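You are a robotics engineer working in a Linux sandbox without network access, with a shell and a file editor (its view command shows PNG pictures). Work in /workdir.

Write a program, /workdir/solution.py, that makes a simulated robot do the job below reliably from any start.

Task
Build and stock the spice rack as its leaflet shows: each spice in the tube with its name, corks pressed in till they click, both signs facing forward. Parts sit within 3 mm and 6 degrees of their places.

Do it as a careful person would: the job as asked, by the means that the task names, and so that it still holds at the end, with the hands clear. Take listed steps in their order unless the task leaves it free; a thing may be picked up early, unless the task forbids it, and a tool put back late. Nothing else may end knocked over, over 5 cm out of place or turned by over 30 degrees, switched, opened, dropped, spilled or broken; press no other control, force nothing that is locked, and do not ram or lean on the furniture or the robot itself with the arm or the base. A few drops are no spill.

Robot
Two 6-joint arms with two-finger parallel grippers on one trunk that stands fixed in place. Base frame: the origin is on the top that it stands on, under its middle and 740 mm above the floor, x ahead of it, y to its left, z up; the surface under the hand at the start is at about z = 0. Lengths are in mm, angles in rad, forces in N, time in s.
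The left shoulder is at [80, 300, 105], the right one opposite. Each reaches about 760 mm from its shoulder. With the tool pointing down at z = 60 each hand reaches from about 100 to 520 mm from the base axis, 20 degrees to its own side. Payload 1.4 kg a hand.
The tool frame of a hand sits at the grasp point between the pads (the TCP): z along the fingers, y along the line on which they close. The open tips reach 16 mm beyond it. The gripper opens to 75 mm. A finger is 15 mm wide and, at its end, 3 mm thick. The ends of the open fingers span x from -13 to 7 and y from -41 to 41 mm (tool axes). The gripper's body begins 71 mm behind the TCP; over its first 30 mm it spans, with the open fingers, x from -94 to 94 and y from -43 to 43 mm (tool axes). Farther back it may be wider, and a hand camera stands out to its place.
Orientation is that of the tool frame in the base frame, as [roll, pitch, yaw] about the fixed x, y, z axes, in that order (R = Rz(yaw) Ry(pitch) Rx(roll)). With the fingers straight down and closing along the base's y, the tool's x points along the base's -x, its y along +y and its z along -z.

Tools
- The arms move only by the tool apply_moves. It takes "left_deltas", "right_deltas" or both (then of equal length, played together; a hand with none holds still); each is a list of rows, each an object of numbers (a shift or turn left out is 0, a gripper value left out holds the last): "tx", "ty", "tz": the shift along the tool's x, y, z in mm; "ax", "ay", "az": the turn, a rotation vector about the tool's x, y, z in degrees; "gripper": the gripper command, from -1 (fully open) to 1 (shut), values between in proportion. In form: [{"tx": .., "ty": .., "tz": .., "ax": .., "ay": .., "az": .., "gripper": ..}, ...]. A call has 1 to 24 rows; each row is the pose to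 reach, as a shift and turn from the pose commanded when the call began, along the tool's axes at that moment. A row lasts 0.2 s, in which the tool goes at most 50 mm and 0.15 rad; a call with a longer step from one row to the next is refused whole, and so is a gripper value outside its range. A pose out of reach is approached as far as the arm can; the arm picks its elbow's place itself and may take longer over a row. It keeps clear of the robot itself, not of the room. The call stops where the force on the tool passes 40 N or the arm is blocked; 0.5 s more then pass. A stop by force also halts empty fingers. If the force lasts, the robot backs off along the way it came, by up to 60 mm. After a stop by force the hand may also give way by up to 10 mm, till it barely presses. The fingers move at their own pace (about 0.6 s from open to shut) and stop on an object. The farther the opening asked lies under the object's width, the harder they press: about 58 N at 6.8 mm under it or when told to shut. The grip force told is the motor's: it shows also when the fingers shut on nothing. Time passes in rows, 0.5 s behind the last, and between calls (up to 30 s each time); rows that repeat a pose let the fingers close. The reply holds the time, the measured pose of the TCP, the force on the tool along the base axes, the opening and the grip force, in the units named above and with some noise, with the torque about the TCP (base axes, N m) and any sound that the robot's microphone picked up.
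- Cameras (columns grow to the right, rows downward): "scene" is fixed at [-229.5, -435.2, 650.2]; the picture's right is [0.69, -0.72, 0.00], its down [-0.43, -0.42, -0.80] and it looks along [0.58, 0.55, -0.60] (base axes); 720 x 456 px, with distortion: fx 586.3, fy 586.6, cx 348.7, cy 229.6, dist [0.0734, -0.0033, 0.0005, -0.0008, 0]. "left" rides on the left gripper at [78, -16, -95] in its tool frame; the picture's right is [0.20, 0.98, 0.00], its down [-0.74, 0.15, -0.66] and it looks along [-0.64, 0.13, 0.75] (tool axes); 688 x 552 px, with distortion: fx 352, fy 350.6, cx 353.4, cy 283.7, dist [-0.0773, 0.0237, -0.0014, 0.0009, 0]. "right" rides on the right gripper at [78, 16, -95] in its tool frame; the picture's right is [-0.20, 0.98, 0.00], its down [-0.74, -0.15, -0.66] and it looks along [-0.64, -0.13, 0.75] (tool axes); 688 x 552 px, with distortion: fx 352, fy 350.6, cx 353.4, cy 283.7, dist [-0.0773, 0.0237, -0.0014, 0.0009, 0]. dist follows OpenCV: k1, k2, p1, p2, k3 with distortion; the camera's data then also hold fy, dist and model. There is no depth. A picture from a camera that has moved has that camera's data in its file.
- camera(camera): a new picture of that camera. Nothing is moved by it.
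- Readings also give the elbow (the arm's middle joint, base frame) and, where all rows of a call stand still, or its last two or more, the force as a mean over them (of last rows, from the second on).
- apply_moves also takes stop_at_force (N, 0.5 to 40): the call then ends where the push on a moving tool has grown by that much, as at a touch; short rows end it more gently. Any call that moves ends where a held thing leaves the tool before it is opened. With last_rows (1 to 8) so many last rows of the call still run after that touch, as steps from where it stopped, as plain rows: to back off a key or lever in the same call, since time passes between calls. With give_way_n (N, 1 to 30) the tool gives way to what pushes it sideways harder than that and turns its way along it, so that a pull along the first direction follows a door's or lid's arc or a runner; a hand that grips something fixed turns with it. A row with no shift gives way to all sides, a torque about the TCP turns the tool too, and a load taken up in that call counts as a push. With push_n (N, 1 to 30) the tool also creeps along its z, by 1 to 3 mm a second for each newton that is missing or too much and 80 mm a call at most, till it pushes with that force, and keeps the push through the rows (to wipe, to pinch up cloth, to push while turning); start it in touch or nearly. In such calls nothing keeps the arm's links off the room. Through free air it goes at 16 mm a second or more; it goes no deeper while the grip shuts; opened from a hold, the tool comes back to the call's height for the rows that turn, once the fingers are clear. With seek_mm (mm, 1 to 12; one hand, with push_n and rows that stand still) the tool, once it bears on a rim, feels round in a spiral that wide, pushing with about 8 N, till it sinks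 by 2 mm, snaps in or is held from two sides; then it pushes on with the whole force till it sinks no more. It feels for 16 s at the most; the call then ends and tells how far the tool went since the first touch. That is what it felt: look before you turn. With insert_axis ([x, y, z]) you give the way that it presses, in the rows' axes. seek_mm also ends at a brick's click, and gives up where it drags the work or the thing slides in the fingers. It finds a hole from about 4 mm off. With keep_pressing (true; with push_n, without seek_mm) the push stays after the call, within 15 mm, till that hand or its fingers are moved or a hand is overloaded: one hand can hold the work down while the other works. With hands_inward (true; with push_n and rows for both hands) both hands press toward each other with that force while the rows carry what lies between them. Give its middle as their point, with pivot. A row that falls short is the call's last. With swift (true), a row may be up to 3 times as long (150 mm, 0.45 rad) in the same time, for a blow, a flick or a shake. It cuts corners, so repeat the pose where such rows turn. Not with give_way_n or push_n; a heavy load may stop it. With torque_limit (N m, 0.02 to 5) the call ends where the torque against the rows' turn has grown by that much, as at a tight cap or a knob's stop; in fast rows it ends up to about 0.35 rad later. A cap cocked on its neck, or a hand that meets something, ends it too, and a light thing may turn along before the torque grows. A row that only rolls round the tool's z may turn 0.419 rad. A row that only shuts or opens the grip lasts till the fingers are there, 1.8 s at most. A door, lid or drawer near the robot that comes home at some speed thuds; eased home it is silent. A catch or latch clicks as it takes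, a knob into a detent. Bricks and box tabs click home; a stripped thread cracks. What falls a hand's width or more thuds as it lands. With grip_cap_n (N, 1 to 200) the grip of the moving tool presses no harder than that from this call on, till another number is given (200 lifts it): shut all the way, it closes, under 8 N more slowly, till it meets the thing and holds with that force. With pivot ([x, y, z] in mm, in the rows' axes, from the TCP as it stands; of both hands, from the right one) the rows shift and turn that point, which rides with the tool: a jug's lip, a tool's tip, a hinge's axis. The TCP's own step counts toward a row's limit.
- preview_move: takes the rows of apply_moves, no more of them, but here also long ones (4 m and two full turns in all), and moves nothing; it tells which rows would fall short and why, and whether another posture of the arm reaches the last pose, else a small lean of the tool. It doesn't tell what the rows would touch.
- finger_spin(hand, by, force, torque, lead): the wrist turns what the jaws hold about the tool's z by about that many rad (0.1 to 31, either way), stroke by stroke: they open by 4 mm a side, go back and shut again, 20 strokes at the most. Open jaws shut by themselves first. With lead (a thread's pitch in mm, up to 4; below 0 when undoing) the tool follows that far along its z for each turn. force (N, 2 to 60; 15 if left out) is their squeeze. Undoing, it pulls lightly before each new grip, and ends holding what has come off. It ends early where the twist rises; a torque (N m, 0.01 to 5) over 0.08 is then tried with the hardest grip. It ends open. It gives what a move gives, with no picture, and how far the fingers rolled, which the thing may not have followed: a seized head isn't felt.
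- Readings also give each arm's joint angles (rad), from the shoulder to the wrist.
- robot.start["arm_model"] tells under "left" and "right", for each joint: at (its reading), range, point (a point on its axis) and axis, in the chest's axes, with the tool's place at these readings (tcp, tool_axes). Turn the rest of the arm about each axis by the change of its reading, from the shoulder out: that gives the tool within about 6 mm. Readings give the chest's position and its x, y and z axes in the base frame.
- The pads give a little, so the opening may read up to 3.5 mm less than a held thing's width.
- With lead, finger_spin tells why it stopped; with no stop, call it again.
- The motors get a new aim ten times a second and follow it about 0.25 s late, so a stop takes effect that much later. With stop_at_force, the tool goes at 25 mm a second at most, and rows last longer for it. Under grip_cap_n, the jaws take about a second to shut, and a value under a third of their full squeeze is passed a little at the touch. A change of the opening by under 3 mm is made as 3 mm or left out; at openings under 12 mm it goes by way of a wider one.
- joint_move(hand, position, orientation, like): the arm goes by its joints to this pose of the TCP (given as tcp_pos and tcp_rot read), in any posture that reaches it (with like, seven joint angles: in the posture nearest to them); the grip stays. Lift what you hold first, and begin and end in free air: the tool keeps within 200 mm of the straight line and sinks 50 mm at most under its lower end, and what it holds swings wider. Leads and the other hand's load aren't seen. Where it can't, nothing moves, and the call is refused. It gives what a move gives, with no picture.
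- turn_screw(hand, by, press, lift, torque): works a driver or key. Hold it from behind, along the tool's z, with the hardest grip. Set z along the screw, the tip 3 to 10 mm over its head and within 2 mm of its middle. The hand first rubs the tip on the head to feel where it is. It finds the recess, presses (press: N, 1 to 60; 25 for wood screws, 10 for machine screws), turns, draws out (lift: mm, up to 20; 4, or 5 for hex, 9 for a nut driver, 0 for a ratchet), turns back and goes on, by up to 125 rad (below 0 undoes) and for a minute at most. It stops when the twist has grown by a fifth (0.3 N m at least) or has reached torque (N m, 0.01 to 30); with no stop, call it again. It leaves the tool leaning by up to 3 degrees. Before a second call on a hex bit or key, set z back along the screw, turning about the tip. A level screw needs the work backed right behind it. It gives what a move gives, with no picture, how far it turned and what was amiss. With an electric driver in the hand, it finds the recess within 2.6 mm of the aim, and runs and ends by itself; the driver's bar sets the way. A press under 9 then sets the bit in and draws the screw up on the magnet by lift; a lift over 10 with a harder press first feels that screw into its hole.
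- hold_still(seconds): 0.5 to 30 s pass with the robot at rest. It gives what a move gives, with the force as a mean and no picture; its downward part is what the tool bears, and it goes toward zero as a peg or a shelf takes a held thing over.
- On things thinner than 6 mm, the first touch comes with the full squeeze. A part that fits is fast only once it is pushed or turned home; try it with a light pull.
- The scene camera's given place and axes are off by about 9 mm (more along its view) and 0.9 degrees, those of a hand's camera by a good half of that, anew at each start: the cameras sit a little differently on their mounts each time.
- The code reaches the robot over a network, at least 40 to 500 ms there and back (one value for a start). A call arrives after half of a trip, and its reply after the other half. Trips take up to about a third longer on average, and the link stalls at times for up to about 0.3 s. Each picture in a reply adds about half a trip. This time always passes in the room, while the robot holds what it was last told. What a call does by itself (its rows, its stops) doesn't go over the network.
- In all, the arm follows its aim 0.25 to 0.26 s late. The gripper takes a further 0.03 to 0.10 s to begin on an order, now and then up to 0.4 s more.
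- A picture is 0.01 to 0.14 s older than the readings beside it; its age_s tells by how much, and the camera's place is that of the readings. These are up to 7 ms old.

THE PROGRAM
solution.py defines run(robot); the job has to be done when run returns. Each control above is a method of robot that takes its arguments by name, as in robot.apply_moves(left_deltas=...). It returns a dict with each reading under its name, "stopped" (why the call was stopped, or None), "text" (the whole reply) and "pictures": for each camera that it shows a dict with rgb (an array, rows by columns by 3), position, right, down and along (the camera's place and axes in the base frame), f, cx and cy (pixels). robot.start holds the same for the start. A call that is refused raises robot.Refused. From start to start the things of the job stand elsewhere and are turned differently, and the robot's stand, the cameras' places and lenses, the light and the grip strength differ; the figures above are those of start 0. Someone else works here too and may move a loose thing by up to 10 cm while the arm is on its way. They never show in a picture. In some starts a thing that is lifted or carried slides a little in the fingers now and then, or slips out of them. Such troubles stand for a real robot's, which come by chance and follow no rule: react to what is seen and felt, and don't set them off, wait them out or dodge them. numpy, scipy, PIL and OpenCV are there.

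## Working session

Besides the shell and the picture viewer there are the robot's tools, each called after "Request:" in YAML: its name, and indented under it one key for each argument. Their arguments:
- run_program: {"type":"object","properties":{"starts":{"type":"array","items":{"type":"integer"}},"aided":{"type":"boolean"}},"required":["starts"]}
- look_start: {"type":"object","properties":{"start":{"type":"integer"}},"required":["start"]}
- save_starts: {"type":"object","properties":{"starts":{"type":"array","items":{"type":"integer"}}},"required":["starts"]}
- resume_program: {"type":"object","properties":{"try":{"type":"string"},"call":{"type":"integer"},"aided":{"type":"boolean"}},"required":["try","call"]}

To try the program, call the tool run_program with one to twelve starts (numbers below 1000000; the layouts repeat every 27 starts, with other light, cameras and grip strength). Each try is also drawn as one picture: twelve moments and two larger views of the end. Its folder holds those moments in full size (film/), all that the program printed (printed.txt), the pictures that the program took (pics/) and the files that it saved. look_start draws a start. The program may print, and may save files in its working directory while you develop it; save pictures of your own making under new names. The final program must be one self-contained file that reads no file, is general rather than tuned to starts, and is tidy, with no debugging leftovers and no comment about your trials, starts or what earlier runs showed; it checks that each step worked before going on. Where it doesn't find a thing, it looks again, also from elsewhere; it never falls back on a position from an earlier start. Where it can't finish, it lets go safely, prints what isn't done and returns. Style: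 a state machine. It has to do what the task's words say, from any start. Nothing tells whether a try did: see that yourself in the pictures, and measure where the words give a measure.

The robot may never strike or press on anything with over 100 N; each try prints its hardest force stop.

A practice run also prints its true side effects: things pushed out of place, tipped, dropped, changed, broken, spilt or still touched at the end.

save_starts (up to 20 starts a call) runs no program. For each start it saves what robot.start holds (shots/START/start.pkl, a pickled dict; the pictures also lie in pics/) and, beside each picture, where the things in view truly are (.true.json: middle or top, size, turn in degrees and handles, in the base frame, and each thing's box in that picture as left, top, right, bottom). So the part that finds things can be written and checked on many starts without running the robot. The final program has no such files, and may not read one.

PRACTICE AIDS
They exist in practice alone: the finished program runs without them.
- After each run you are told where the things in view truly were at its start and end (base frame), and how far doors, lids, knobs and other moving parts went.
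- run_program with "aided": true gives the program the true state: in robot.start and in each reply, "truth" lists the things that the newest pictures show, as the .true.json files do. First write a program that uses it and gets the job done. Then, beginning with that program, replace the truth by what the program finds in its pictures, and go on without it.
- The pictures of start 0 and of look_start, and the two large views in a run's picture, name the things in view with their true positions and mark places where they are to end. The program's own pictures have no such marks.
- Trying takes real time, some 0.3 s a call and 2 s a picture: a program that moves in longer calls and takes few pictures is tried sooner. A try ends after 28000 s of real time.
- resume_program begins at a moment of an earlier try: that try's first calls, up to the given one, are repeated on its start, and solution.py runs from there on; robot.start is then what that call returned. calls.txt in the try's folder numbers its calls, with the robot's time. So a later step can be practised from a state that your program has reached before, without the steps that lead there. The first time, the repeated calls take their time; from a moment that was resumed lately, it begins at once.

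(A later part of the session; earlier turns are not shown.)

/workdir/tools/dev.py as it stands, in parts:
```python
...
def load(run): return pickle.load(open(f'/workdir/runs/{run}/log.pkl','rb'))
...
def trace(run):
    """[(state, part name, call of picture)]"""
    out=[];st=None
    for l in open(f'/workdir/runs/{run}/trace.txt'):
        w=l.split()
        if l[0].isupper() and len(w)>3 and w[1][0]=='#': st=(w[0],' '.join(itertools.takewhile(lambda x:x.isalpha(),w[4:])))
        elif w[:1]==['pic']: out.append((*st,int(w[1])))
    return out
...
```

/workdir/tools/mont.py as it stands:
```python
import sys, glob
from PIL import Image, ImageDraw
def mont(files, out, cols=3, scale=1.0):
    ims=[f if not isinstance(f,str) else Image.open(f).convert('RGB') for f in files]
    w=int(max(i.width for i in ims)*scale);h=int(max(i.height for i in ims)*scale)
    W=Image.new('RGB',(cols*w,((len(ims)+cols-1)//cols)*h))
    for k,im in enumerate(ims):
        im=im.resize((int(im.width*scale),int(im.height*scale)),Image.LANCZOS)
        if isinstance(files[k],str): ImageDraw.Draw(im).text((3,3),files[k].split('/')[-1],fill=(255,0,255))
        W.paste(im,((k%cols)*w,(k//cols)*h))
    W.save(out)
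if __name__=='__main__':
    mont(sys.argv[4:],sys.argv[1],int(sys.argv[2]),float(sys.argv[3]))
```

```bash
cd /workdir; cat lib/70_arm.py lib/60_parts.py; cat src/wrap.py
```

```text
# ---------------------------------------------------------------------------------------------
# An arm
# ---------------------------------------------------------------------------------------------

MOST_ROWS = 24
SHAKE = np.array([0.6, 1, -1, 0.7, -0.7, 0.6]) * DEG


class Trouble(Exception):
    """A step didn't work."""


class Stopped(Trouble):
    """The robot ended a move early."""


def floats(values):
    return [float(v) for v in values]


def drawn_back(T, out, up, back, lean):
    """A tool pose that is higher, farther back from the direction out and leaning more (in degrees)."""
    return pose(turn(np.cross(out, Z) * lean * DEG) @ T[:3, :3], T[:3, 3] + up * Z - back * out)


class Arm:
    """Moves an arm to true poses. q holds its joint readings and aim the joint angles that it was last told.

    barred lists the joint angles that it can't take, and shunned those at which the present part gave trouble.
    """

    def __init__(self, robot, hand):
        self.robot, self.hand = robot, hand
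        self.heard = ""
        self.note(robot.start)
        self.aim = self.q
        self.bias = np.zeros(6)
        self.anchored = False
        self.barred, self.shunned = [], []
        self.calibration = Calibration(hand, np.eye(4))
        self.last_picture = None

    def note(self, reply):
        R = Rotation.from_euler("xyz", reply[f"{self.hand}_tcp_rot"]).as_matrix()
        self.q = inverse(self.hand, pose(R, reply[f"{self.hand}_tcp_pos"]))
        self.gap = reply[f"{self.hand}_finger_gap"]
        self.heard += str(reply.get("heard", ""))
        return reply

    def flange(self, q):
        return links(self.hand, q)[-1]

    @property
    def T(self):
        return self.calibration.tool(self.q)

    def angles(self, T):
        q = self.calibration.angles(T)
        if q is None:
            raise Trouble(f"a pose is out of the {self.hand} arm's reach")
        return q

    def anchor(self):
        """Tells the arm to stay where it is, so that its command is known exactly."""
        T, aim = self.flange(self.q), self.q
        side = -SIDE[self.hand]
        like = np.insert(self.q * [side, 1, 1, 1, side, side] + [0, 0, 0, 0, math.pi / 2, 0], 2, 0)
        with contextlib.suppress(self.robot.Refused):
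            reply = self.note(self.robot.joint_move(hand=self.hand, position=floats(T[:3, 3]), like=floats(like),
                                                    orientation=floats(Rotation.from_matrix(T[:3, :3]).as_euler("xyz"))))
            self.aim, self.anchored = aim, not reply["stopped"]

    def rows(self, aims):
        back = inv(self.flange(self.aim))
        steps = (untwist(back @ self.flange(q)) / [1, 1, 1, DEG, DEG, DEG] for q in aims)
        return [dict(zip(("tx", "ty", "tz", "ax", "ay", "az"), floats(step))) for step in steps]

    def can_reach(self, q, other_parked):
        """Asks whether the arm may go to these joint angles with the other arm parked, and bars them if not."""
        answer = self.robot.preview_move(**{f"{self.hand}_deltas": self.rows(np.linspace(self.aim, q, 7)[1:])})["text"]
        refused = "no clear posture" in answer and (other_parked or "other arm" not in answer)
        if refused:
            self.barred.append(q)
        return not refused

    def play(self, aims, grip=None, **options):
        """Plays one row for each set of joint angles."""
        aims = np.clip(aims, JOINT_LOW, JOINT_HIGH)
        for first in range(0, len(aims), MOST_ROWS):
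            some = aims[first:first + MOST_ROWS]
            rows = self.rows(some)
            if grip is not None:
                rows[0]["gripper"] = float(grip)
            reply = self.note(self.robot.apply_moves(**{f"{self.hand}_deltas": rows}, **options))
            self.aim = some[-1]
            fell_short = "short by" in reply["text"]
            if fell_short:
                self.barred.append(self.q)
                self.shunned.append(aims[-1])
            if fell_short or reply["stopped"]:
                self.aim, self.anchored = self.q, False
                raise Stopped(f"the {self.hand} arm didn't get through: {reply['stopped'] or 'it fell short'}")

    def follow(self, way, pace=0.8):
        """Goes through joint angles, starting and ending gently."""
        way = np.array([self.aim, *(q + self.bias for q in way)])
        fine = np.vstack([way[:1]] + [np.linspace(a, b, 9)[1:] for a, b in zip(way, way[1:])])
        steps = [untwist(inv(self.flange(a)) @ self.flange(b)) for a, b in zip(fine, fine[1:])]
        along = np.r_[0, np.cumsum([max(norm(s[:3]) / 45, norm(s[3:]) / 0.135, 1e-6) for s in steps])] / pace
        n = math.ceil(along[-1]) + 2
        speed = np.minimum(1, np.minimum(np.arange(n) + 1, n - np.arange(n)) / 3)
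        marks = np.cumsum(speed) / speed.sum() * along[-1]
        self.play(np.array([np.interp(marks, along, joint) for joint in fine.T]).T)

    def slide(self, T, pace=0.2):
        """Goes along the straight line to a pose."""
        here = self.calibration.tool(self.aim - self.bias)
        count = 2 + int(norm(T[:3, 3] - here[:3, 3]) / 15)
        self.follow([self.angles(between(here, T, (k + 1) / count)) for k in range(count)], pace)

    def ease(self, T, rows=8, shake=1.2, force=ORIGIN, point=ORIGIN):
        """Goes straight to a pose in so many rows, with a fading shake that frees the joints from their friction.

        With a force, the aims lie as far beyond the pose as makes a point on the tool press with that force.
        """
        end = self.angles(T) + self.bias + force @ jacobian(self.hand, self.q, point) / STIFFNESS
        rows = max(rows, math.ceil(np.abs(end - self.aim).max() / (2.5 * DEG)))
        if rows > 18:
            raise Trouble(f"the {self.hand} arm is too far from where it should be")
        aims = np.linspace(self.aim, end, rows + 1)[1:]
        shake *= np.clip(berth(self.hand, end, self.gap) / 25 - 0.2, 0, 1)
        k = np.arange(MOST_ROWS)
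        self.play(aims[np.minimum(k, rows - 1)] + (shake * (-1) ** k * (1 - k / k[-1]))[:, None] * SHAKE)

    def settle(self, T, point=ORIGIN, tolerance=0.5):
        """Brings a point on the tool to where T has it, in free air, and learns the arm's bias on the way."""
        def miss():
            return norm((apply(T, point) - apply(self.T, point)) * [1, 1, 0.5])

        for attempt in range(3):
            if miss() < tolerance and (attempt or norm(untwist(inv(T) @ self.T)[3:]) < 0.4 * DEG):
                return
            if attempt:
                self.bias = np.clip(self.bias + 0.6 * (self.aim - self.q - self.bias), -1.5 * DEG, 1.5 * DEG)
            self.ease(T)
        if miss() > 4:
            self.shunned.append(self.q)
            self.bias = np.zeros(6)
            raise Trouble(f"something is in the {self.hand} arm's way")

    def wait(self):
        self.play([self.aim] * 2)

    def open_to(self, gap):
        self.play([self.aim], grip=1 - 2 * gap / OPEN)

    def shut(self, squeeze):
        self.play([self.aim], grip=1, grip_cap_n=squeeze)
        self.wait()

    def snapshot(self):
        return self.robot.camera(camera=self.hand)["pictures"][self.hand]

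    def picture(self):
        self.last_picture = Picture(self.snapshot(), self.calibration, self.gap)
        self.q = self.last_picture.q
        return self.last_picture

    def view(self, q):
        """A stand-in for the picture that the camera would take at these joint angles."""
        self.last_picture.clear_mask()
        view = copy.copy(self.last_picture)
        view.T = self.calibration.camera(q)
        return view

    def rise(self):
        """Goes up and back from where it starts, leaning as its wrist requires."""
        T, out = self.T, rot_z(self.q[0]) @ X
        steps = ((20, 0, 1), (45, 0, 6), (70, 8, 12), (95, 25, 18), (110, 45, 22))
        self.follow([self.angles(drawn_back(T, out, *step)) for step in steps], 0.6)

    def find_camera(self):
        """Finds where the camera sits on the hand, from the fingers at several openings. Returns the fit's support."""
        shots = []
        for gap in (OPEN, OPEN / 2, OPEN / 10):
            self.open_to(gap)
            shots.append((self.snapshot(), self.gap, inv(self.flange(self.q))))
        told = twist(np.mean([untwist(back @ told_pose(data)) for data, _, back in shots], 0))
        self.calibration = Calibration(self.hand, told)
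        return fit_mount(self.calibration, [Picture(data, self.calibration, gap) for data, gap, _ in shots])


# ---------------------------------------------------------------------------------------------
# The parts of the job
# ---------------------------------------------------------------------------------------------

STANDING = np.eye(4)


@dataclass(eq=False)
class Grip:
    """A way to hold a part: the tool's pose in the part's frame. With a skew, the pads aren't square to the part yet."""
    shape: Shape
    tool: np.ndarray
    width: float
    opening: float
    cost: float
    give: float = 4.5
    exit_angles: tuple = (0, 30, -30, 60, -60, 85, -85)
    skew: np.ndarray = None

    def fits(self, gap):
        """Whether the shut fingers stand as far apart as they would on the part."""
        return self.holds(gap) and self.width - self.give < gap < self.width + 2.5

    def holds(self, gap):
        """Whether there is anything between the shut fingers."""
        return gap > min(self.width / 3, 4)

    def as_taken(self, tool):
        """The grip that comes of shutting at this pose: the pads centre the part and square it up."""
        x, _, z, _, tilt, _ = untwist(inv(self.tool) @ tool)
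        square = self.tool if self.skew is None else inv(self.skew) @ self.tool
        return replace(self, tool=square @ twist([x, 0, z, 0, tilt, 0]), skew=None)

    def exits(self):
        """The straight moves that take the fingers off the part, in tool axes."""
        found = []
        for way in (rot_y(angle * DEG) @ -Z for angle in self.exit_angles):
            for distance in range(40, 125, 5):
                tool = self.tool @ pose(None, distance * way)
                if palm_clearance(self.shape, tool) < 8:
                    break
                if self.shape.distance(apply(tool, np.vstack(FINGER_PIECES[:2]))).min() > 10:
                    found.append(distance * way)
                    break
        return found


def make_grip(shape, point, heading, tilt, width, cost, floor=-math.inf, play=9.0, depth=14.0):
    """A grip on a point that lies so deep between the fingers, which reach no lower than floor."""
    R = rot_z(heading * DEG) @ rot_y(math.pi - tilt * DEG)
    T = pose(R, point - R @ [-2, 0, 16 - depth])
    T[2, 3] += max(0.0, floor - apply(T, FINGER_PIECES[0])[:, 2].min())
    return Grip(shape, T, width, min(OPEN, width + 2 * play), cost)


def leaning_grips(shape, point, heading, tilts, best_tilt, width, **options):
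    return [make_grip(shape, point, heading, tilt, width, abs(tilt - best_tilt) / 25, **options) for tilt in tilts]


def fallen(shape):
    """The pose of a thing that has fallen over about its y."""
    return pose(rot_y(90 * DEG), (-shape.height / 2, 0, shape.solids[0].half[0]))


def fallen_grips(shape, height, width):
    """Grips on a fallen thing at so far from its foot. Those that lean towards its top can stand it up again."""
    rest = fallen(shape)
    grips = (make_grip(shape, apply(rest, height * Z), heading, tilt * side, width, 2.5 + abs(tilt - 28) / 25, 0, depth=8)
             for (heading, side), tilt in itertools.product(((0, -1), (180, 1)), range(0, 43, 7)))
    return [replace(grip, tool=inv(rest) @ grip.tool) for grip in grips]


def palm_clearance(shape, tool):
    """How near the palm comes to a part between the fingers."""
    return shape.distance(apply(tool, PALM_SECTION)).min()


def header_grips():
    """Grips by the faces, from above or from a side, each with the fingers as far in as the palm allows."""
    grips = []
    for heading, tilt, off in itertools.product((0, 180), range(-60, 101, 10), (0, 15, 30)):
        places = ((side * off, 0, z) for z in range(95, 165, 5) for side in (1, -1))
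        tried = (make_grip(HEADER, p, heading, tilt, 3, off / 15 + abs(tilt) / 40, play=11) for p in places)
        grips += itertools.islice((grip for grip in tried if palm_clearance(HEADER, grip.tool) > 10), 1)
    return grips


@dataclass(eq=False)
class Kind:
    """How a sort of part is handled."""
    shape: Shape
    grips: list
    turns: int                      # in how many turns about its z it looks alike
    entry: float = 0.0              # how far over its seat it meets the rim
    pushes: tuple = ()              # the forces that are tried to seat it
    drop: float = 0.0               # how far over its seat it is let go
    squeeze: float = 200.0          # the most that it bears
    rests: tuple = (STANDING,)      # the poses in which it can stay on the table
    reversible: bool = False        # whether its two ends are alike
    leans: tuple = (0.0,)           # how it may lean on its way into a slot or out of one
    cant: float = 0.0               # by how much one corner is lowered to find a slot
    sweep: float = 0.0              # how far that corner is moved to find the slot's end
    doubt: float = 4.0              # how far over its seat it may seem to be when it is home
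    likeness: float = 0.4           # the least share of its edges that a close look has to show
    tint_play: float = 0.35         # how far off its tint may look

    def alike(self, T):
        poses = [T @ pose(rot_z(2 * math.pi * k / self.turns)) for k in range(self.turns)]
        if self.reversible and abs(T[2, 2]) < 0.7:
            poses += [P @ pose(rot_x(math.pi), self.shape.height * Z) for P in poses]
        return poses


def rolling_kind(shape, grips, height, **options):
    """The kind of a round part, which is taken so far from its foot if it has fallen over."""
    return Kind(shape, grips + fallen_grips(shape, height, grips[0].width), 24, rests=(STANDING, fallen(shape)), **options)


def stick_kind(shape):
    floor = shape.height - 20
    grips = leaning_grips(shape, (floor + 12) * Z, 0, range(0, 71, 7), 20, 12, floor=floor, play=11)
    return rolling_kind(shape, grips, floor + 9, entry=101, drop=105 - floor, reversible=True)


def cork_grips():
    """Grips on the cap. To get at a cork by the arm's own foot, some take it farther out, leaning back or sideways too."""
    grips = {tilt: make_grip(CORK, (4.5 * (tilt < -10), 0, 19), 0, tilt, 30, abs(tilt - 14) / 25, 11.5, depth=7)
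             for tilt in range(-42, 50, 7)}
    skews = [pose(rot_x(angle * DEG), 19 * (Z - rot_x(angle * DEG) @ Z)) for angle in (-11, 11)]
    return [*grips.values(), *(replace(grips[tilt], tool=skew @ grips[tilt].tool, cost=3.5, skew=skew)
                               for tilt in (-21, -35) for skew in skews)]


def rail_grips():
    """Grips across the rail, best at its middle."""
    return [make_grip(RAIL, (x, 0, 6), 0, tilt, 48, abs(tilt - 5) / 25 + abs(x) / 13, 2, play=11, depth=7)
            for x in (0, -22, 22, -44, 44) for tilt in range(-42, 43, 7)]


def base_grips():
    """Grips on a wall between two sockets, with a finger in each."""
    grips = (make_grip(BASE, (x, side * (tilt / 6 - 2.5), 15), 90 * side, tilt, 33, abs(tilt) / 10, 12.5, play=7, depth=2)
             for x, side, tilt in itertools.product((-26, 26), (-1, 1), (-8, 0, 8)))
    return [replace(grip, give=11, exit_angles=(0,)) for grip in grips]


BASE_KIND = Kind(BASE, base_grips(), 1, likeness=0.55)
UPRIGHT_KIND = Kind(UPRIGHT, leaning_grips(UPRIGHT, 48 * Z, 90, range(0, 50, 7), 20, 12, floor=20, play=10)
                    + fallen_grips(UPRIGHT, 49, 46), 2, 11, (12,), rests=(STANDING, fallen(UPRIGHT)), reversible=True)
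RAIL_KIND = Kind(RAIL, rail_grips(), 2, 12, (12,), likeness=0.6)
TUBE_KIND = rolling_kind(TUBE, leaning_grips(TUBE, 91 * Z, 0, range(-42, 71, 7), 20, 28, floor=77), 90,
                         entry=72, pushes=(5,), tint_play=0.55)
CORK_KIND = rolling_kind(CORK, cork_grips(), 18, entry=10.5, pushes=(12, 20, 26, 32), tint_play=0.2)
BARK_KIND, PODS_KIND, STALK_KIND = map(stick_kind, (BARK, PODS, STALK))
PRICE_KIND = Kind(PRICE, leaning_grips(PRICE, (0, -5, 31), 90, range(40, 61, 5), 50, 60, floor=18), 1, 12, (3,),
                  squeeze=10, rests=(), cant=6 * DEG, sweep=2)
HEADER_KIND = Kind(HEADER, header_grips(), 1, 12, (4,), rests=(), leans=(0.0, 5 * DEG, -5 * DEG),
                   cant=6 * DEG, sweep=5, doubt=6)


@dataclass(eq=False)
class Thing:
    name: str
    shape: Shape
    T: np.ndarray = None
    last_pose: np.ndarray = None
    last_place: np.ndarray = None

    def middle(self):
        return apply(self.T, self.shape.middle)

    def holds(self, T):
        """Whether a thing at that pose has its foot in this one."""
        return self.T is not None and self.shape.distance(apply(inv(self.T), T[:3, 3])) < 0

    def lose(self):
        self.last_place, self.last_pose, self.T = self.middle(), self.T, None


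class Part(Thing):
    """A part of the kit. Its seat is given in the frame of the base, and its host is the part that it goes into.

    It is handled once the fingers have been at it, put in once they have seated it, and fitted once they have let go.
    """

    def __init__(self, name, kind, step, tint, seat=ORIGIN, host=None):
        super().__init__(name, kind.shape)
        self.kind, self.step, self.tint, self.host = kind, step, np.array(tint), host
        self.seat = pose(None, seat)
        self.handled = self.put_in = self.fitted = False

    def expects(self, sighting):
        """How much a sighting gains or loses by how likely it is that the lost part is there, and lies that way."""
        if self.last_place is None:
            return 0.0
        fell = not stands_upright(sighting.T) and not self.handled
        return np.interp(norm((sighting.middle - self.last_place)[:2]), (120, 300), (0.08, -0.08)) - 0.1 * fell


class Stand(Thing):
    """A block in which parts wait. It has places for them by their steps."""

    def __init__(self, name, shape, places):
        super().__init__(name, shape)
        self.places = places


def kit():
    """The parts, with their steps in the leaflet and their tints."""
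    base = Part("rack base", BASE_KIND, 1, (-0.54, -0.94))
    uprights = [Part(f"{side} upright", UPRIGHT_KIND, 2, (-0.50, -1.01), (x, 0, 11), base)
                for side, x in (("left", -MORTISE_X), ("right", MORTISE_X))]
    rail = Part("top rail", RAIL_KIND, 3, (-0.39, -0.76), (0, 0, 70), base)
    bands = {"red": (-0.64, -1.01), "blue": (0.03, 0.21), "green": (0.08, -0.47)}
    tubes = [Part(f"{colour} tube", TUBE_KIND, 4, tint, (x, 0, 10), rail) for (colour, tint), x in zip(bands.items(), SOCKET_X)]
    sticks = (("cinnamon", BARK_KIND, (-0.51, -0.97)), ("vanilla", PODS_KIND, (-0.29, -0.69)), ("lemongrass", STALK_KIND, (-0.11, -0.76)))
    spices = [Part(name, kind, 5, tint, tube.seat[:3, 3] + 4 * Z, tube) for (name, kind, tint), tube in zip(sticks, tubes)]
    corks = [Part(f"cork of the {tube.name}", CORK_KIND, 6, (-0.31, -0.76), tube.seat[:3, 3] + 94.5 * Z, tube) for tube in tubes]
    signs = [Part("price sign", PRICE_KIND, 7, (-0.28, -0.90), (0, -SLOT_Y, 10), base),
             Part("header sign", HEADER_KIND, 7.5, (-0.17, -0.42), (0, SLOT_Y, 10), base)]
    return [base, *uprights, rail, *tubes, *spices, *corks, *signs]


def stands():
    return [Stand("card stand", CARD_STAND, {2: [(-28, -5, 6), (28, -5, 6)], 7: [(0, -72, 5)], 7.5: [(0, 69, 5)]}),
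            Stand("filling stand", FILLING_STAND, {step: [(x, y, 5) for y in (-90, 0, 90)] for step, x in ((4, -30), (5, 30))})]


# ======================= dev wrapper =======================
import re, pickle, time, os, traceback, sys, resource
np.set_printoptions(precision=1,suppress=True,linewidth=200)
LOGF=open('trace.txt','w');TRUTH={};NC=[0];ST={'t':0,'n':0};t00=time.time()
def L(*a): print(*[np.round(x,2) if isinstance(x,(float,np.floating)) else x for x in a],file=LOGF,flush=True)
def err(T,G): return np.r_[T[:3,3]-G[:3,3],np.degrees(turn_vector(T[:3,:3]@G[:3,:3].T))]
class Rec:
    def __init__(s,r): s.r=r; s.start=r.start; s.Refused=r.Refused
    def __getattr__(s,n):
        def f(**k):
            NC[0]+=1
            try: o=getattr(s.r,n)(**k)
            except s.Refused as e: L('   REFUSED',n,e);raise
            if 't' in o: ST['t']=o['t']
            if o.get('stopped'): L('   STOPPED',NC[0],o['stopped'])
            if o.get('heard'): L('   heard',NC[0],o['heard'],sys._getframe(3).f_locals.get('force',''))
            if 'short by' in o.get('text','') and (n!='preview_move' or 'no clear' in o['text']): L('   short',n,NC[0],re.search('.{0,60}short by.{0,60}',o['text'])[0])
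            if n=='camera':
                ST['n']+=1;ST['truth']=o.get('truth')
                pickle.dump({k:v for k,v in o['pictures'][k['camera']].items() if k!='rgb'}|{'truth':o.get('truth')},open('pd/%03d.pkl'%NC[0],'wb'))
            return o
        return f
_locate=locate;_widely=locate_widely;QUIET=[False];SHOT=[0]
def locate(pictures,shape,T,spread,others,slacks=(),frame=None):
    R,f=_locate(pictures,shape,T,spread,others,slacks,frame);f.spread=spread
    if sys._getframe(1).f_code.co_name not in('locate_widely','<genexpr>'): mark(pictures,shape,R,f,others,sys._getframe(1))
    return R,f
def locate_widely(picture,shape,T,spreads,others,frame,slacks=(6,3)):
    R,f=_widely(picture,shape,T,spreads,others,frame,slacks);mark([picture],shape,R,f,others,sys._getframe(1));return R,f
def mark(pictures,shape,R,f,others,fr):
    if QUIET[0]: return
    who=fr.f_code.co_name
    L('    %-12s sup %.2f n %3d'%(who+(':'+fr.f_locals['part'].name if who=='judge' else ''),f.support,f.count),f.x*f.spread*[1,1,1,57.3,57.3,57.3],'w%g'%f.spread[0])
    for p in pictures[-1:]:
        if not hasattr(p,'marks'): p.marks=[]
        p.marks.append(p.project(apply(R,visible_edges(p,shape,R,others)[:,:3])))
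_picture=Arm.picture
def flush_marks(arm):
    p=arm.last_picture
    if p is not None and hasattr(p,'marks'):
        im=p.rgb[...,::-1].copy()
        for uv,c in zip(p.marks,itertools.cycle([(0,255,0),(255,0,255),(0,255,255),(255,255,0)])):
            for u,v in uv: cv2.circle(im,(int(u*16),int(v*16)),10,c,-1,cv2.LINE_AA,4)
        cv2.imwrite('mk/%03d.jpg'%p.call,im[::-1,::-1]);del p.marks
def picture(arm):
    flush_marks(arm);p=_picture(arm);p.call=NC[0]
    pickle.dump((arm.hand,arm.gap),open('pd/%03d.gap'%NC[0],'wb'))
    if not QUIET[0]: L('   pic',NC[0])
    return p
Arm.picture=picture
class Abort(BaseException): pass
LIMIT=[10,1100]
def wrap_state(name):
    f=getattr(Job,name)
    def g(self):
        if ST.get('tr',0)>LIMIT[0] or NC[0]>LIMIT[1] or os.path.exists('/workdir/STOP'): raise Abort('dev limit')
        QUIET[0]=name in('survey','search','wake')
        if name not in('choose','insert','withdraw','press'): L(name.upper(),'#%d t%d r%d'%(NC[0],ST['t'],time.time()-t00),getattr(self.wanted if name=='search' else self.part,'name',''),
           *([self.part.T[:3,3]] if name=='reach' else [self.pecks] if name=='aim' else []))
        if name=='choose':
            pickle.dump(([(a.calibration.__dict__,a.q,a.aim,a.bias) for a in self.arms],[(t.T,getattr(t,'fitted',0),t.last_place) for t in self.bench.parts+self.bench.stands],[(t.shape.solids[0].centre,t.shape.solids[0].half,t.T) for t in self.bench.scenery[3:]]),open('pd/%03d.state'%NC[0],'wb'))
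        try: return f(self)
        except (Trouble,self.arm.robot.Refused) as e: L('  TROUBLE',e);ST['tr']=ST.get('tr',0)+1;raise
        except Exception as e: L('  TROUBLE BUG',traceback.format_exc());raise Abort(traceback.format_exc()[-400:])
    setattr(Job,name,g)
for s in State:
    if s is not State.DONE: wrap_state(s.name.lower())
def after(cls,name,say):
    f=getattr(cls,name)
    def g(self,*a,**k):
        r=f(self,*a,**k);say(self,r,*a,**k);return r
    setattr(cls,name,g)
def rel(j): return err(j.hold.part_pose(),j.hold.T)
after(Job,'sink',lambda j,r,h,*a:L('   sink',h,r,rel(j),np.array(j.hold.nudge)[:2]))
after(Bench,'tube_sway',lambda b,r,*a:L('   sway',r))
after(Bench,'locate_sign',lambda b,r,p,s,T:(L('   lean',sys._getframe(2).f_code.co_name[:3],round(-apply(inv(T)@r[0],85*Z)[1],1)),mark([p],s.shape,*r,b.things(s),sys._getframe(2))))
after(Job,'press',lambda j,r:L('   pressed',rel(j)))
after(Arm,'open_to',lambda a,r,g:sys._getframe(2).f_code.co_name=='balance' and L('   balanced',rel(sys._getframe(2).f_locals['self'])))
after(Arm,'shut',lambda a,r,s:L('   gap',a.gap))
after(Bench,'assign',lambda b,r,ps,ss:ps and L('   sightings',ps[0].name,' '.join('%d@%d,%d,%d(%d,%d)'%(100*s.support,*s.T[:3,3],*(100*s.tint)) for s in ss)))
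after(Job,'plan',lambda j,r,p,*a,**k:L('   plan',p.name,'NONE' if not r else '|'.join('%s%d(%.1f,%.1f)'%(l.pick.arm.hand[0],math.degrees(math.acos(-l.place.tool()[2,2])),l.pick.cost,l.place.cost) for l in r),'cpu%d'%time.process_time()))
_follow=Arm.follow
def follow(arm,way,pace=.8):
    _follow(arm,way,pace)
    e=np.degrees(arm.q-arm.aim)
    if np.abs(e).max()>1.5: L('   follow lag',e)
Arm.follow=follow
NAMES={'rack base':'rack base','rack upright':'upright','top rail':'rail','red-labelled tube':'red tube','blue-labelled tube':'blue tube','green-labelled tube':'green tube','long cinnamon bark':'cinnamon','vanilla pod bundle':'vanilla','lemongrass stalk':'lemongrass','cork stopper':'cork','header sign':'header sign','price sign':'price sign'}
def run(robot):
    for d in('pd','mk'): os.makedirs(d,exist_ok=True)
    robot=Rec(robot);job=Job(robot)
    if "HOOK" in globals():
        try: HOOK(job)
        except SystemExit: return
    try: job.run()
    except Abort as e: print('ABORT',e)
    for a in job.arms: flush_marks(a)
    L('END t%d r%d cpu%d mem%d calls%d'%(ST['t'],time.time()-t00,time.process_time(),resource.getrusage(0).ru_maxrss/1024,NC[0]))
```

```bash
cd /workdir; grep -v -E "^    [a-z_]+ +sup|   pic|follow lag" runs/028_start95/trace.txt | tail -70 | cut -c1-200
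```

```text
CARRY #497 t1711 r1348 header sign
SET_DOWN #499 t1726 r1356 header sign
REPLAN #500 t1726 r1359 header sign
   plan header sign l10(0.0,4.3) cpu110
CARRY #500 t1726 r1359 header sign
AIM #502 t1739 r1367 header sign 0
   sink 11.0 True [ 0.1  4.8 11.4  5.9 -0.1  0.1] [-5.  -0.6]
   sink 6.0 True [ 0.3  0.2  5.6  0.4 -0.2  0.1] [ 2.4 -0.6]
   sink -2 False [ 0.7 -0.2  3.6  0.4 -0.8  0. ] [ 2.4 -0.6]
   pressed [ 0.5 -0.1  4.6  0.4 -0.7 -0.1]
BALANCE #515 t1799 r1424 header sign
   balanced [ 0.6  1.   4.2  0.3 -0.7  0. ]
   lean bal 3.7
   gap 2.0
   balanced [-0.4  0.3  4.5 -0.1 -0.  -0. ]
   lean bal 1.4
RELEASE #531 t1848 r1471 header sign
CHECK #533 t1855 r1474 header sign
   lean jud 1.8
    judge:header sign sup 0.76 n  66 [ 0.1 -0.2  0.   0.2 -0.  -0.2] w1
INSPECT #534 t1855 r1475 header sign
    judge:left upright sup 0.88 n  28 [-0.2  0.   0.  -0.3  0.1  0. ] w1
    judge:right upright sup 0.93 n  30 [ 0.3 -0.1  0.  -0.5 -0.2  0. ] w1
    judge:top rail sup 0.78 n 137 [ 0.1  0.2  0.6  0.8 -0.4  0. ] w1
    judge:red tube sup 0.83 n  58 [ 0.2  0.1  0.3 -0.1  0.5  0. ] w1
    judge:blue tube sup 0.82 n  47 [ 0.2  0.   1.  -0.3 -0.4  0. ] w1
    judge:green tube sup 0.86 n  39 [ 0.3 -0.   1.  -0.3  0.2  0. ] w1
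    judge:cinnamon sup 0.73 n  24 [ 0.8  0.6  0.1 -0.9  0.1  0. ] w3
    judge:vanilla sup 0.63 n   2 [ 0.6 -0.1 -0.   0.   0.1  0. ] w3
    judge:lemongrass sup 0.82 n   6 [ 1.5 -0.5 -0.   0.1  0.3  0. ] w3
    judge:cork of the red tube sup 0.74 n 150 [ 0.5  0.7 -0.  -2.1 -0.2  0. ] w1
    judge:cork of the blue tube sup 0.70 n  77 [-0.3  0.3  1.4 -0.4 -0.1  0. ] w1
    judge:cork of the green tube sup 0.77 n  71 [-0.2  0.3  1.2 -0.5 -0.2  0. ] w1
   lean jud -7.0
    judge:price sign sup 0.82 n  69 [-0.3  0.1  0.4 -0.1  0.  -0. ] w1
   lean jud 1.5
    judge:header sign sup 0.69 n  48 [-0.4 -0.  -0.2  0.1 -0.2  0. ] w1
    judge:left upright sup 0.80 n  36 [ 0.1 -0.1  0.  -0.4 -0.2  0. ] w1
    judge:right upright sup 0.92 n  30 [ 0.2 -0.3  0.  -0.5 -0.1  0. ] w1
    judge:top rail sup 0.71 n 158 [ 0.4 -0.3 -0.1 -0.4 -0.3  0. ] w1
    judge:red tube sup 0.89 n  40 [ 0.7 -0.6  0.1 -0.2 -0.2  0. ] w1
    judge:blue tube sup 0.91 n  39 [ 0.2 -0.3  0.2 -0.5 -0.2  0. ] w1
    judge:green tube sup 0.71 n  42 [ 0.2 -0.3  0.5  0.3  0.1  0. ] w1
    judge:cinnamon sup 0.58 n  11 [ 1.  -0.9 -0.   0.2  0.2  0. ] w3
    judge:vanilla sup 0.50 n  19 [ 2.  -1.5  0.1  0.   0.3  0. ] w3
    judge:lemongrass sup 0.56 n  22 [ 1.6 -1.4  0.2 -0.4  0.5  0. ] w3
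    judge:cork of the red tube sup 0.00 n   0 [0. 0. 0. 0. 0. 0.] w1
    judge:cork of the blue tube sup 0.00 n   0 [0. 0. 0. 0. 0. 0.] w1
    judge:cork of the green tube sup 0.00 n   0 [ 0.3  0.   0.4  0.1 -0.3 -0. ] w1
   lean jud -5.5
    judge:price sign sup 0.55 n  69 [ 0.2  0.1  0.2 -0.1 -0.  -0. ] w1
   lean jud 1.5
    judge:header sign sup 0.59 n  28 [-0.1 -0.  -0.2  0.1 -0.  -0. ] w1
    judge:left upright sup 0.87 n  31 [ 0.2 -0.   0.  -0.5 -0.2  0. ] w1
    judge:right upright sup 0.91 n  30 [ 0.1 -0.3  0.  -0.6 -0.1  0. ] w1
    judge:top rail sup 0.67 n 226 [ 0.3 -0.1  0.1  0.2 -0.2  0. ] w1
    judge:red tube sup 0.89 n  53 [ 0.8 -0.8  0.8  0.  -0.7  0. ] w1
    judge:blue tube sup 0.88 n  62 [ 0.  -0.5  0.6 -0.4 -0.4  0. ] w1
    judge:green tube sup 0.76 n  53 [ 0.1 -0.3  0.4 -0.5 -0.3  0. ] w1
    judge:cinnamon sup 0.70 n  33 [ 1.3 -0.9  0.  -1.2  0.2  0. ] w3
    judge:vanilla sup 0.55 n  38 [ 2.9 -1.1  0.7 -1.2  1.5  0. ] w3
    judge:lemongrass sup 0.56 n  34 [ 1.8 -1.9  0.2 -0.6  0.3  0. ] w3
    judge:cork of the red tube sup 0.71 n 145 [ 0.4  0.5  0.1 -1.2  0.7  0. ] w1
    judge:cork of the blue tube sup 0.76 n 143 [ 0.1  0.8 -0.1 -1.8  0.3  0. ] w1
    judge:cork of the green tube sup 0.62 n 143 [ 0.1  0.5  0.4 -1.2  0.1  0. ] w1
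   lean jud -6.4
    judge:price sign sup 0.80 n  69 [ 0.7 -0.1  0.   0.1  0.   0. ] w1
   lean jud 2.4
    judge:header sign sup 0.68 n  42 [-0.6  0.1 -0.2 -0.2 -0.2 -0. ] w1
END t1882 r1493 cpu119 mem355 calls542
```

```bash
cd /workdir; ls runs/028_start95 runs/028_start95/film; sed -n 1,200p tools/dev.py | grep -n "def " ; python - <<'E'
import pickle,glob
fs=sorted(glob.glob('runs/028_start95/pd/*.pkl'))
for f in fs[-5:]:
    d=pickle.load(open(f,'rb'))
    print(f)
    for t in d['truth']:
        if t['name'] in('rack base','header sign','price sign'): print('  ',t)
E
cat runs/028_start95/printed.txt | tail -20
```

```text
runs/028_start95:
calls.txt
film
film.png
mk
pd
pics
printed.txt
solution.py
trace.txt

runs/028_start95/film:
00_0s.png
01_50s.png
02_99s.png
03_194s.png
04_278s.png
05_443s.png
06_621s.png
07_910s.png
08_1069s.png
09_1324s.png
10_1550s.png
11_1882s.png
8:def load(run): return pickle.load(open(f'/workdir/runs/{run}/log.pkl','rb'))
9:def tcp(r,h): return pose(Rotation.from_euler('xyz',r[h+'_tcp_rot']).as_matrix(), r[h+'_tcp_pos'])
10:def shots(run):
16:def truth(run):
22:def calibrated(run,verbose=False):
50:def things(run):
55:def virtual(p,c,size,n=400):
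59:    def to(Q):
62:def true_pose(t):
64:def view_of(p,shape,T,spread):
68:def draw(im,uv,col=(0,255,0),k=1):
70:def ang(r,h='left'):
72:def rectify(p,F,ext,res):
75:def ruled(im,ext,res,step=10):
86:def is_named(p,t): return t['name'] in NAMES and (p.name.startswith('cork') if t['name']=='cork stopper' else p.name.endswith(NAMES[t['name']]) and not p.name.startswith('cork'))
87:def world_from_truth(th):
98:    def __init__(self,s): self.start=pickle.load(open(f'/workdir/shots/{s}/start.pkl','rb'))
99:def leaflets_for(s):
106:def layout(s):
110:def unpack(o):
113:def raw_survey(s):
129:def slim(P):
131:def fat(P):
133:def surveyed(s):
139:def off(p,tr,T=None):
144:def layout2(s):
154:def why(arm,T,way,gap,things):
163:def diag(arm,part,site):
168:def run_state(run,n=None):
176:def run_pic(run,n,arms):
182:def trace(run):
190:def run_survey(run):
runs/028_start95/pd/531.pkl
   {'name': 'rack base', 'centre': [387.0, 278.0, 11.0], 'size': [216.0, 92.0, 22.0], 'yaw': -91.0, 'tilt': 0, 'foot_top_z': [0.0, 22.0]}
   {'name': 'header sign', 'centre': [419.0, 279.0, 95.0], 'size': [100.0, 3.0, 170.0], 'yaw': -91.0, 'tilt': 2, 'foot_top_z': [10.0, 180.0]}
   {'name': 'price sign', 'centre': [353.0, 279.0, 28.0], 'size': [60.0, 3.0, 36.0], 'yaw': -91.0, 'tilt': 4, 'foot_top_z': [10.0, 46.0]}
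runs/028_start95/pd/534.pkl
   {'name': 'rack base', 'centre': [387.0, 278.0, 11.0], 'size': [216.0, 92.0, 22.0], 'yaw': -91.0, 'tilt': 0, 'foot_top_z': [0.0, 22.0]}
   {'name': 'header sign', 'centre': [419.0, 279.0, 95.0], 'size': [100.0, 3.0, 170.0], 'yaw': -91.0, 'tilt': 2, 'foot_top_z': [10.0, 180.0]}
   {'name': 'price sign', 'centre': [353.0, 279.0, 28.0], 'size': [60.0, 3.0, 36.0], 'yaw': -91.0, 'tilt': 4, 'foot_top_z': [10.0, 46.0]}
runs/028_start95/pd/537.pkl
   {'name': 'rack base', 'centre': [387.0, 278.0, 11.0], 'size': [216.0, 92.0, 22.0], 'yaw': -91.0, 'tilt': 0, 'foot_top_z': [0.0, 22.0]}
   {'name': 'header sign', 'centre': [419.0, 279.0, 95.0], 'size': [100.0, 3.0, 170.0], 'yaw': -91.0, 'tilt': 2, 'foot_top_z': [10.0, 180.0]}
   {'name': 'price sign', 'centre': [353.0, 279.0, 28.0], 'size': [60.0, 3.0, 36.0], 'yaw': -91.0, 'tilt': 4, 'foot_top_z': [10.0, 46.0]}
runs/028_start95/pd/539.pkl
   {'name': 'rack base', 'centre': [387.0, 278.0, 11.0], 'size': [216.0, 92.0, 22.0], 'yaw': -91.0, 'tilt': 0, 'foot_top_z': [0.0, 22.0]}
   {'name': 'header sign', 'centre': [419.0, 279.0, 95.0], 'size': [100.0, 3.0, 170.0], 'yaw': -91.0, 'tilt': 2, 'foot_top_z': [10.0, 180.0]}
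   {'name': 'price sign', 'centre': [353.0, 279.0, 28.0], 'size': [60.0, 3.0, 36.0], 'yaw': -91.0, 'tilt': 4, 'foot_top_z': [10.0, 46.0]}
runs/028_start95/pd/541.pkl
   {'name': 'rack base', 'centre': [387.0, 278.0, 11.0], 'size': [216.0, 92.0, 22.0], 'yaw': -91.0, 'tilt': 0, 'foot_top_z': [0.0, 22.0]}
   {'name': 'header sign', 'centre': [419.0, 279.0, 95.0], 'size': [100.0, 3.0, 170.0], 'yaw': -91.0, 'tilt': 2, 'foot_top_z': [10.0, 180.0]}
   {'name': 'price sign', 'centre': [353.0, 279.0, 28.0], 'size': [60.0, 3.0, 36.0], 'yaw': -91.0, 'tilt': 4, 'foot_top_z': [10.0, 46.0]}
left upright: in place
right upright: in place
top rail: in place
red tube: in place
blue tube: in place
green tube: in place
cinnamon: in place
vanilla: in place
lemongrass: in place
cork of the red tube: in place
cork of the blue tube: in place
cork of the green tube: in place
price sign: in place
header sign: in place
The spice rack is built and stocked.
```

```bash
cd /workdir; cat > tools/hdr.py <<'E'
import pickle,glob,sys,re,os
import numpy as np
for run in sorted(sum((glob.glob(f'runs/{a}_start*') for a in sys.argv[1:]),[])):
    if not os.path.exists(run+'/trace.txt'): continue
    L=open(run+'/trace.txt').read().split('\n')
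    out=[];pic=None;on=False
    for l in L:
        m=re.match(r'   pic (\d+)',l)
        if m: pic=int(m[1])
        if l.startswith('BALANCE'): on=True
        m=re.match(r'   lean (bal|jud) (\S+)',l)
        if on and m: last=(m[1],float(m[2]),pic)
        if on and (m and m[1]=='bal' or 'judge:header' in l):
            tr=pickle.load(open(f'{run}/pd/{pic:03d}.pkl','rb'))['truth'] or []
            b=[t for t in tr if t['name']=='rack base'];h=[t for t in tr if t['name']=='header sign']
            s='?'
            if b and h:
                y=np.radians(b[0]['yaw']);d=np.array(h[0]['centre'])-b[0]['centre']
                s='%.1f/%d'%(35-abs(-np.sin(y)*d[0]+np.cos(y)*d[1]),h[0]['tilt'])
            out.append('%s%.1f[%s]'%(last[0][0],last[1],s))
    print(run[5:],' '.join(out))
E
python tools/hdr.py 024 026 028
```

```text
024_start57 b1.5[2.8/1] j1.7[2.8/1] j1.7[2.8/1] j1.2[2.8/1] j1.4[2.8/1] j-6.7[2.8/1]
024_start59 
024_start61 b2.5[1.9/1] b2.4[0.9/1] b4.1[2.9/2] b-3.4[-4.1/3] b2.5[2.0/2] b3.6[3.0/2] b-3.8[-4.1/3] b-2.9[-3.1/2] j-6.0[-6.0/4] j-6.0[-6.0/4] b3.6[2.9/2] b4.0[2.9/3] b3.0[1.9/2] b-1.1[-2.1/1] j-1.1[-2.1/1] j-0.9[-2.1/1] j-1.0[-2.1/1] j-0.6[-2.1/1]
024_start63 
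024_start65 b-6.9[3.9/3] b4.1[3.9/3] b1.2[1.9/1] j1.3[1.9/1] j1.1[1.9/1] j2.5[1.9/1] j1.5[1.9/1]
024_start69 b0.8[2.0/1] j0.9[2.0/1] j0.2[2.0/1] j1.2[2.0/1] j1.4[2.0/1]
024_start70 
024_start72 b-6.5[2.9/2] b-6.6[3.0/2] b-5.5[5.0/3] b-5.4[4.0/3] b5.5[6.0/4] b5.5[6.0/4] b5.5[6.0/4] b4.0[5.0/4] j4.2[6.0/4] j4.2[6.0/4] b4.9[6.0/4] b4.5[6.0/4] b2.6[2.0/2] b-0.1[1.0/1] j-1.8[1.0/1] j-1.7[1.0/1] j1.6[1.0/1] j1.6[1.0/1] j0.6[1.0/1]
024_start73 b2.6[1.5/1] b4.0[3.5/3] b-2.9[-3.6/2] b4.3[3.5/3] b-2.7[2.6/2] b4.3[3.6/3] b2.9[2.6/2] b3.9[2.6/2] j3.9[3.6/2] j3.9[3.6/2] b1.5[1.6/1] j1.6[1.6/1] j1.5[1.6/1] j1.6[1.6/1] j-6.7[1.6/1]
024_start74 b1.2[3.0/2] j5.5[3.0/2] j5.5[3.0/2] j-6.7[3.0/2] j2.6[3.0/2] j1.4[3.0/2]
024_start77 b1.7[0.9/1] b1.2[0.9/1] j1.0[0.9/1] j1.0[0.9/1] j1.2[0.9/1] j2.4[0.9/1] j6.6[0.9/1]
024_start80 b3.4[4.4/3] b-3.2[-1.9/2] b3.4[4.2/3] b0.7[2.3/1] j0.6[2.3/1] j-2.2[2.3/1] j0.4[2.3/1] j-0.9[2.3/1]
026_start104 b1.1[0.9/1] j0.4[0.9/1] j1.3[0.9/1] j0.2[0.9/1] j0.7[0.9/1]
026_start81 b2.2[1.6/1] b1.0[0.8/0] j0.8[0.8/0] j0.2[0.8/0] j1.3[0.8/0] j1.1[0.8/0]
026_start82 b0.9[1.1/1] j0.7[1.1/1] j2.4[1.1/1] j0.1[1.1/1] j0.2[1.1/1]
026_start83 b2.6[1.8/2] b1.4[0.8/1] j1.3[0.8/1] j0.2[0.8/1] j0.5[0.8/1] j0.6[0.8/1]
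026_start85 
026_start86 b1.3[3.0/2] j1.2[3.0/2] j2.6[3.0/2] j1.5[3.0/2] j1.4[3.0/2]
026_start87 b0.7[0.5/1] j0.3[0.5/1] j1.3[0.5/1] j-2.1[0.5/1] j-0.1[0.5/1]
026_start89 b0.2[0.6/1] j0.2[0.6/1] j0.2[0.6/1] j-0.9[0.6/1] j0.1[0.6/1]
026_start90 
026_start91 b0.9[0.9/1] j0.9[0.9/1] j-0.7[0.9/1] j0.3[0.9/1] j1.4[0.9/1]
026_start93 b1.6[2.0/1] j1.3[2.0/1] j1.4[2.0/1] j2.6[2.0/1] j2.6[2.0/1]
026_start97 
028_start100 b0.4[0.5/1] j0.3[0.5/1] j0.3[0.5/1] j0.3[0.5/1] j6.6[0.5/1]
028_start102 b1.3[2.1/1] j1.1[2.1/1] j1.3[2.1/1] j1.2[2.1/1] j0.2[2.1/1]
028_start103 b0.4[0.9/1] j0.5[0.9/1] j0.0[0.9/1] j1.2[0.9/1] j5.3[0.9/1]
028_start105 b1.0[1.8/1] j0.9[1.8/1] j1.0[1.8/1] j1.0[1.8/1] j1.0[1.8/1]
028_start106 b1.2[2.0/2] j1.7[2.0/2] j1.2[2.0/2] j1.5[2.0/2] j1.5[2.0/2]
028_start112 b2.5[3.8/2] b-3.8[-3.3/2] b2.9[3.8/3] b2.9[3.8/2] b-4.2[-3.2/2] b3.2[3.8/3] b3.0[3.8/2] b-4.2[-3.2/2] j-3.6[-2.2/2] j-3.6[-2.2/2] b2.1[2.9/2] b-4.2[-3.0/2] b-0.2[1.0/0] j0.1[1.0/0] j0.5[1.0/0] j0.3[1.0/0] j0.3[1.0/0]
028_start117 b2.9[4.3/3] b3.3[4.3/3] b3.1[4.3/3] b-4.4[-3.6/3] b2.5[3.6/2] b-3.9[-2.3/2] b-3.4[-2.0/2] b0.4[1.8/1] j0.8[1.8/1] j0.9[1.8/1] j1.3[1.8/1] j0.1[1.8/1]
028_start124 b1.6[1.9/1] b1.2[0.9/1] j1.5[0.9/1] j2.7[0.9/1] j0.2[0.9/1] j0.8[0.9/1]
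028_start84 b3.8[4.7/3] b2.6[3.8/2] b4.3[5.7/4] b0.4[1.8/1] j0.6[1.8/1] j0.6[1.8/1] j0.2[1.8/1] j1.1[1.8/1] j0.3[1.8/1]
028_start94 b0.6[0.9/1] j0.8[0.9/1] j-6.7[0.9/1] j0.2[0.9/1] j0.7[0.9/1]
028_start95 b3.7[6.0/4] b1.4[3.0/2] j1.8[3.0/2] j1.5[3.0/2] j1.5[3.0/2] j2.4[3.0/2]
028_start98 b3.9[3.9/3] b3.9[3.9/3] b2.5[2.8/2] b-3.5[-3.2/2] b-2.9[-2.3/2] b4.2[4.9/3] b-2.9[-2.2/2] b4.4[4.7/3] j6.1[6.7/4] j6.1[6.7/4] b3.5[4.0/3] b-3.5[-3.1/2] b3.7[3.9/3] b3.6[3.8/3] b-3.1[-2.2/2] b2.2[2.8/2] b3.4[4.0/2] b-3.1[-2.2/2] j-3.1[-2.2/2] j-3.1[-2.2/2] b1.3[1.8/1] j1.2[1.8/1] j-1.2[1.8/1] j0.1[1.8/1] j0.0[1.8/1]
```

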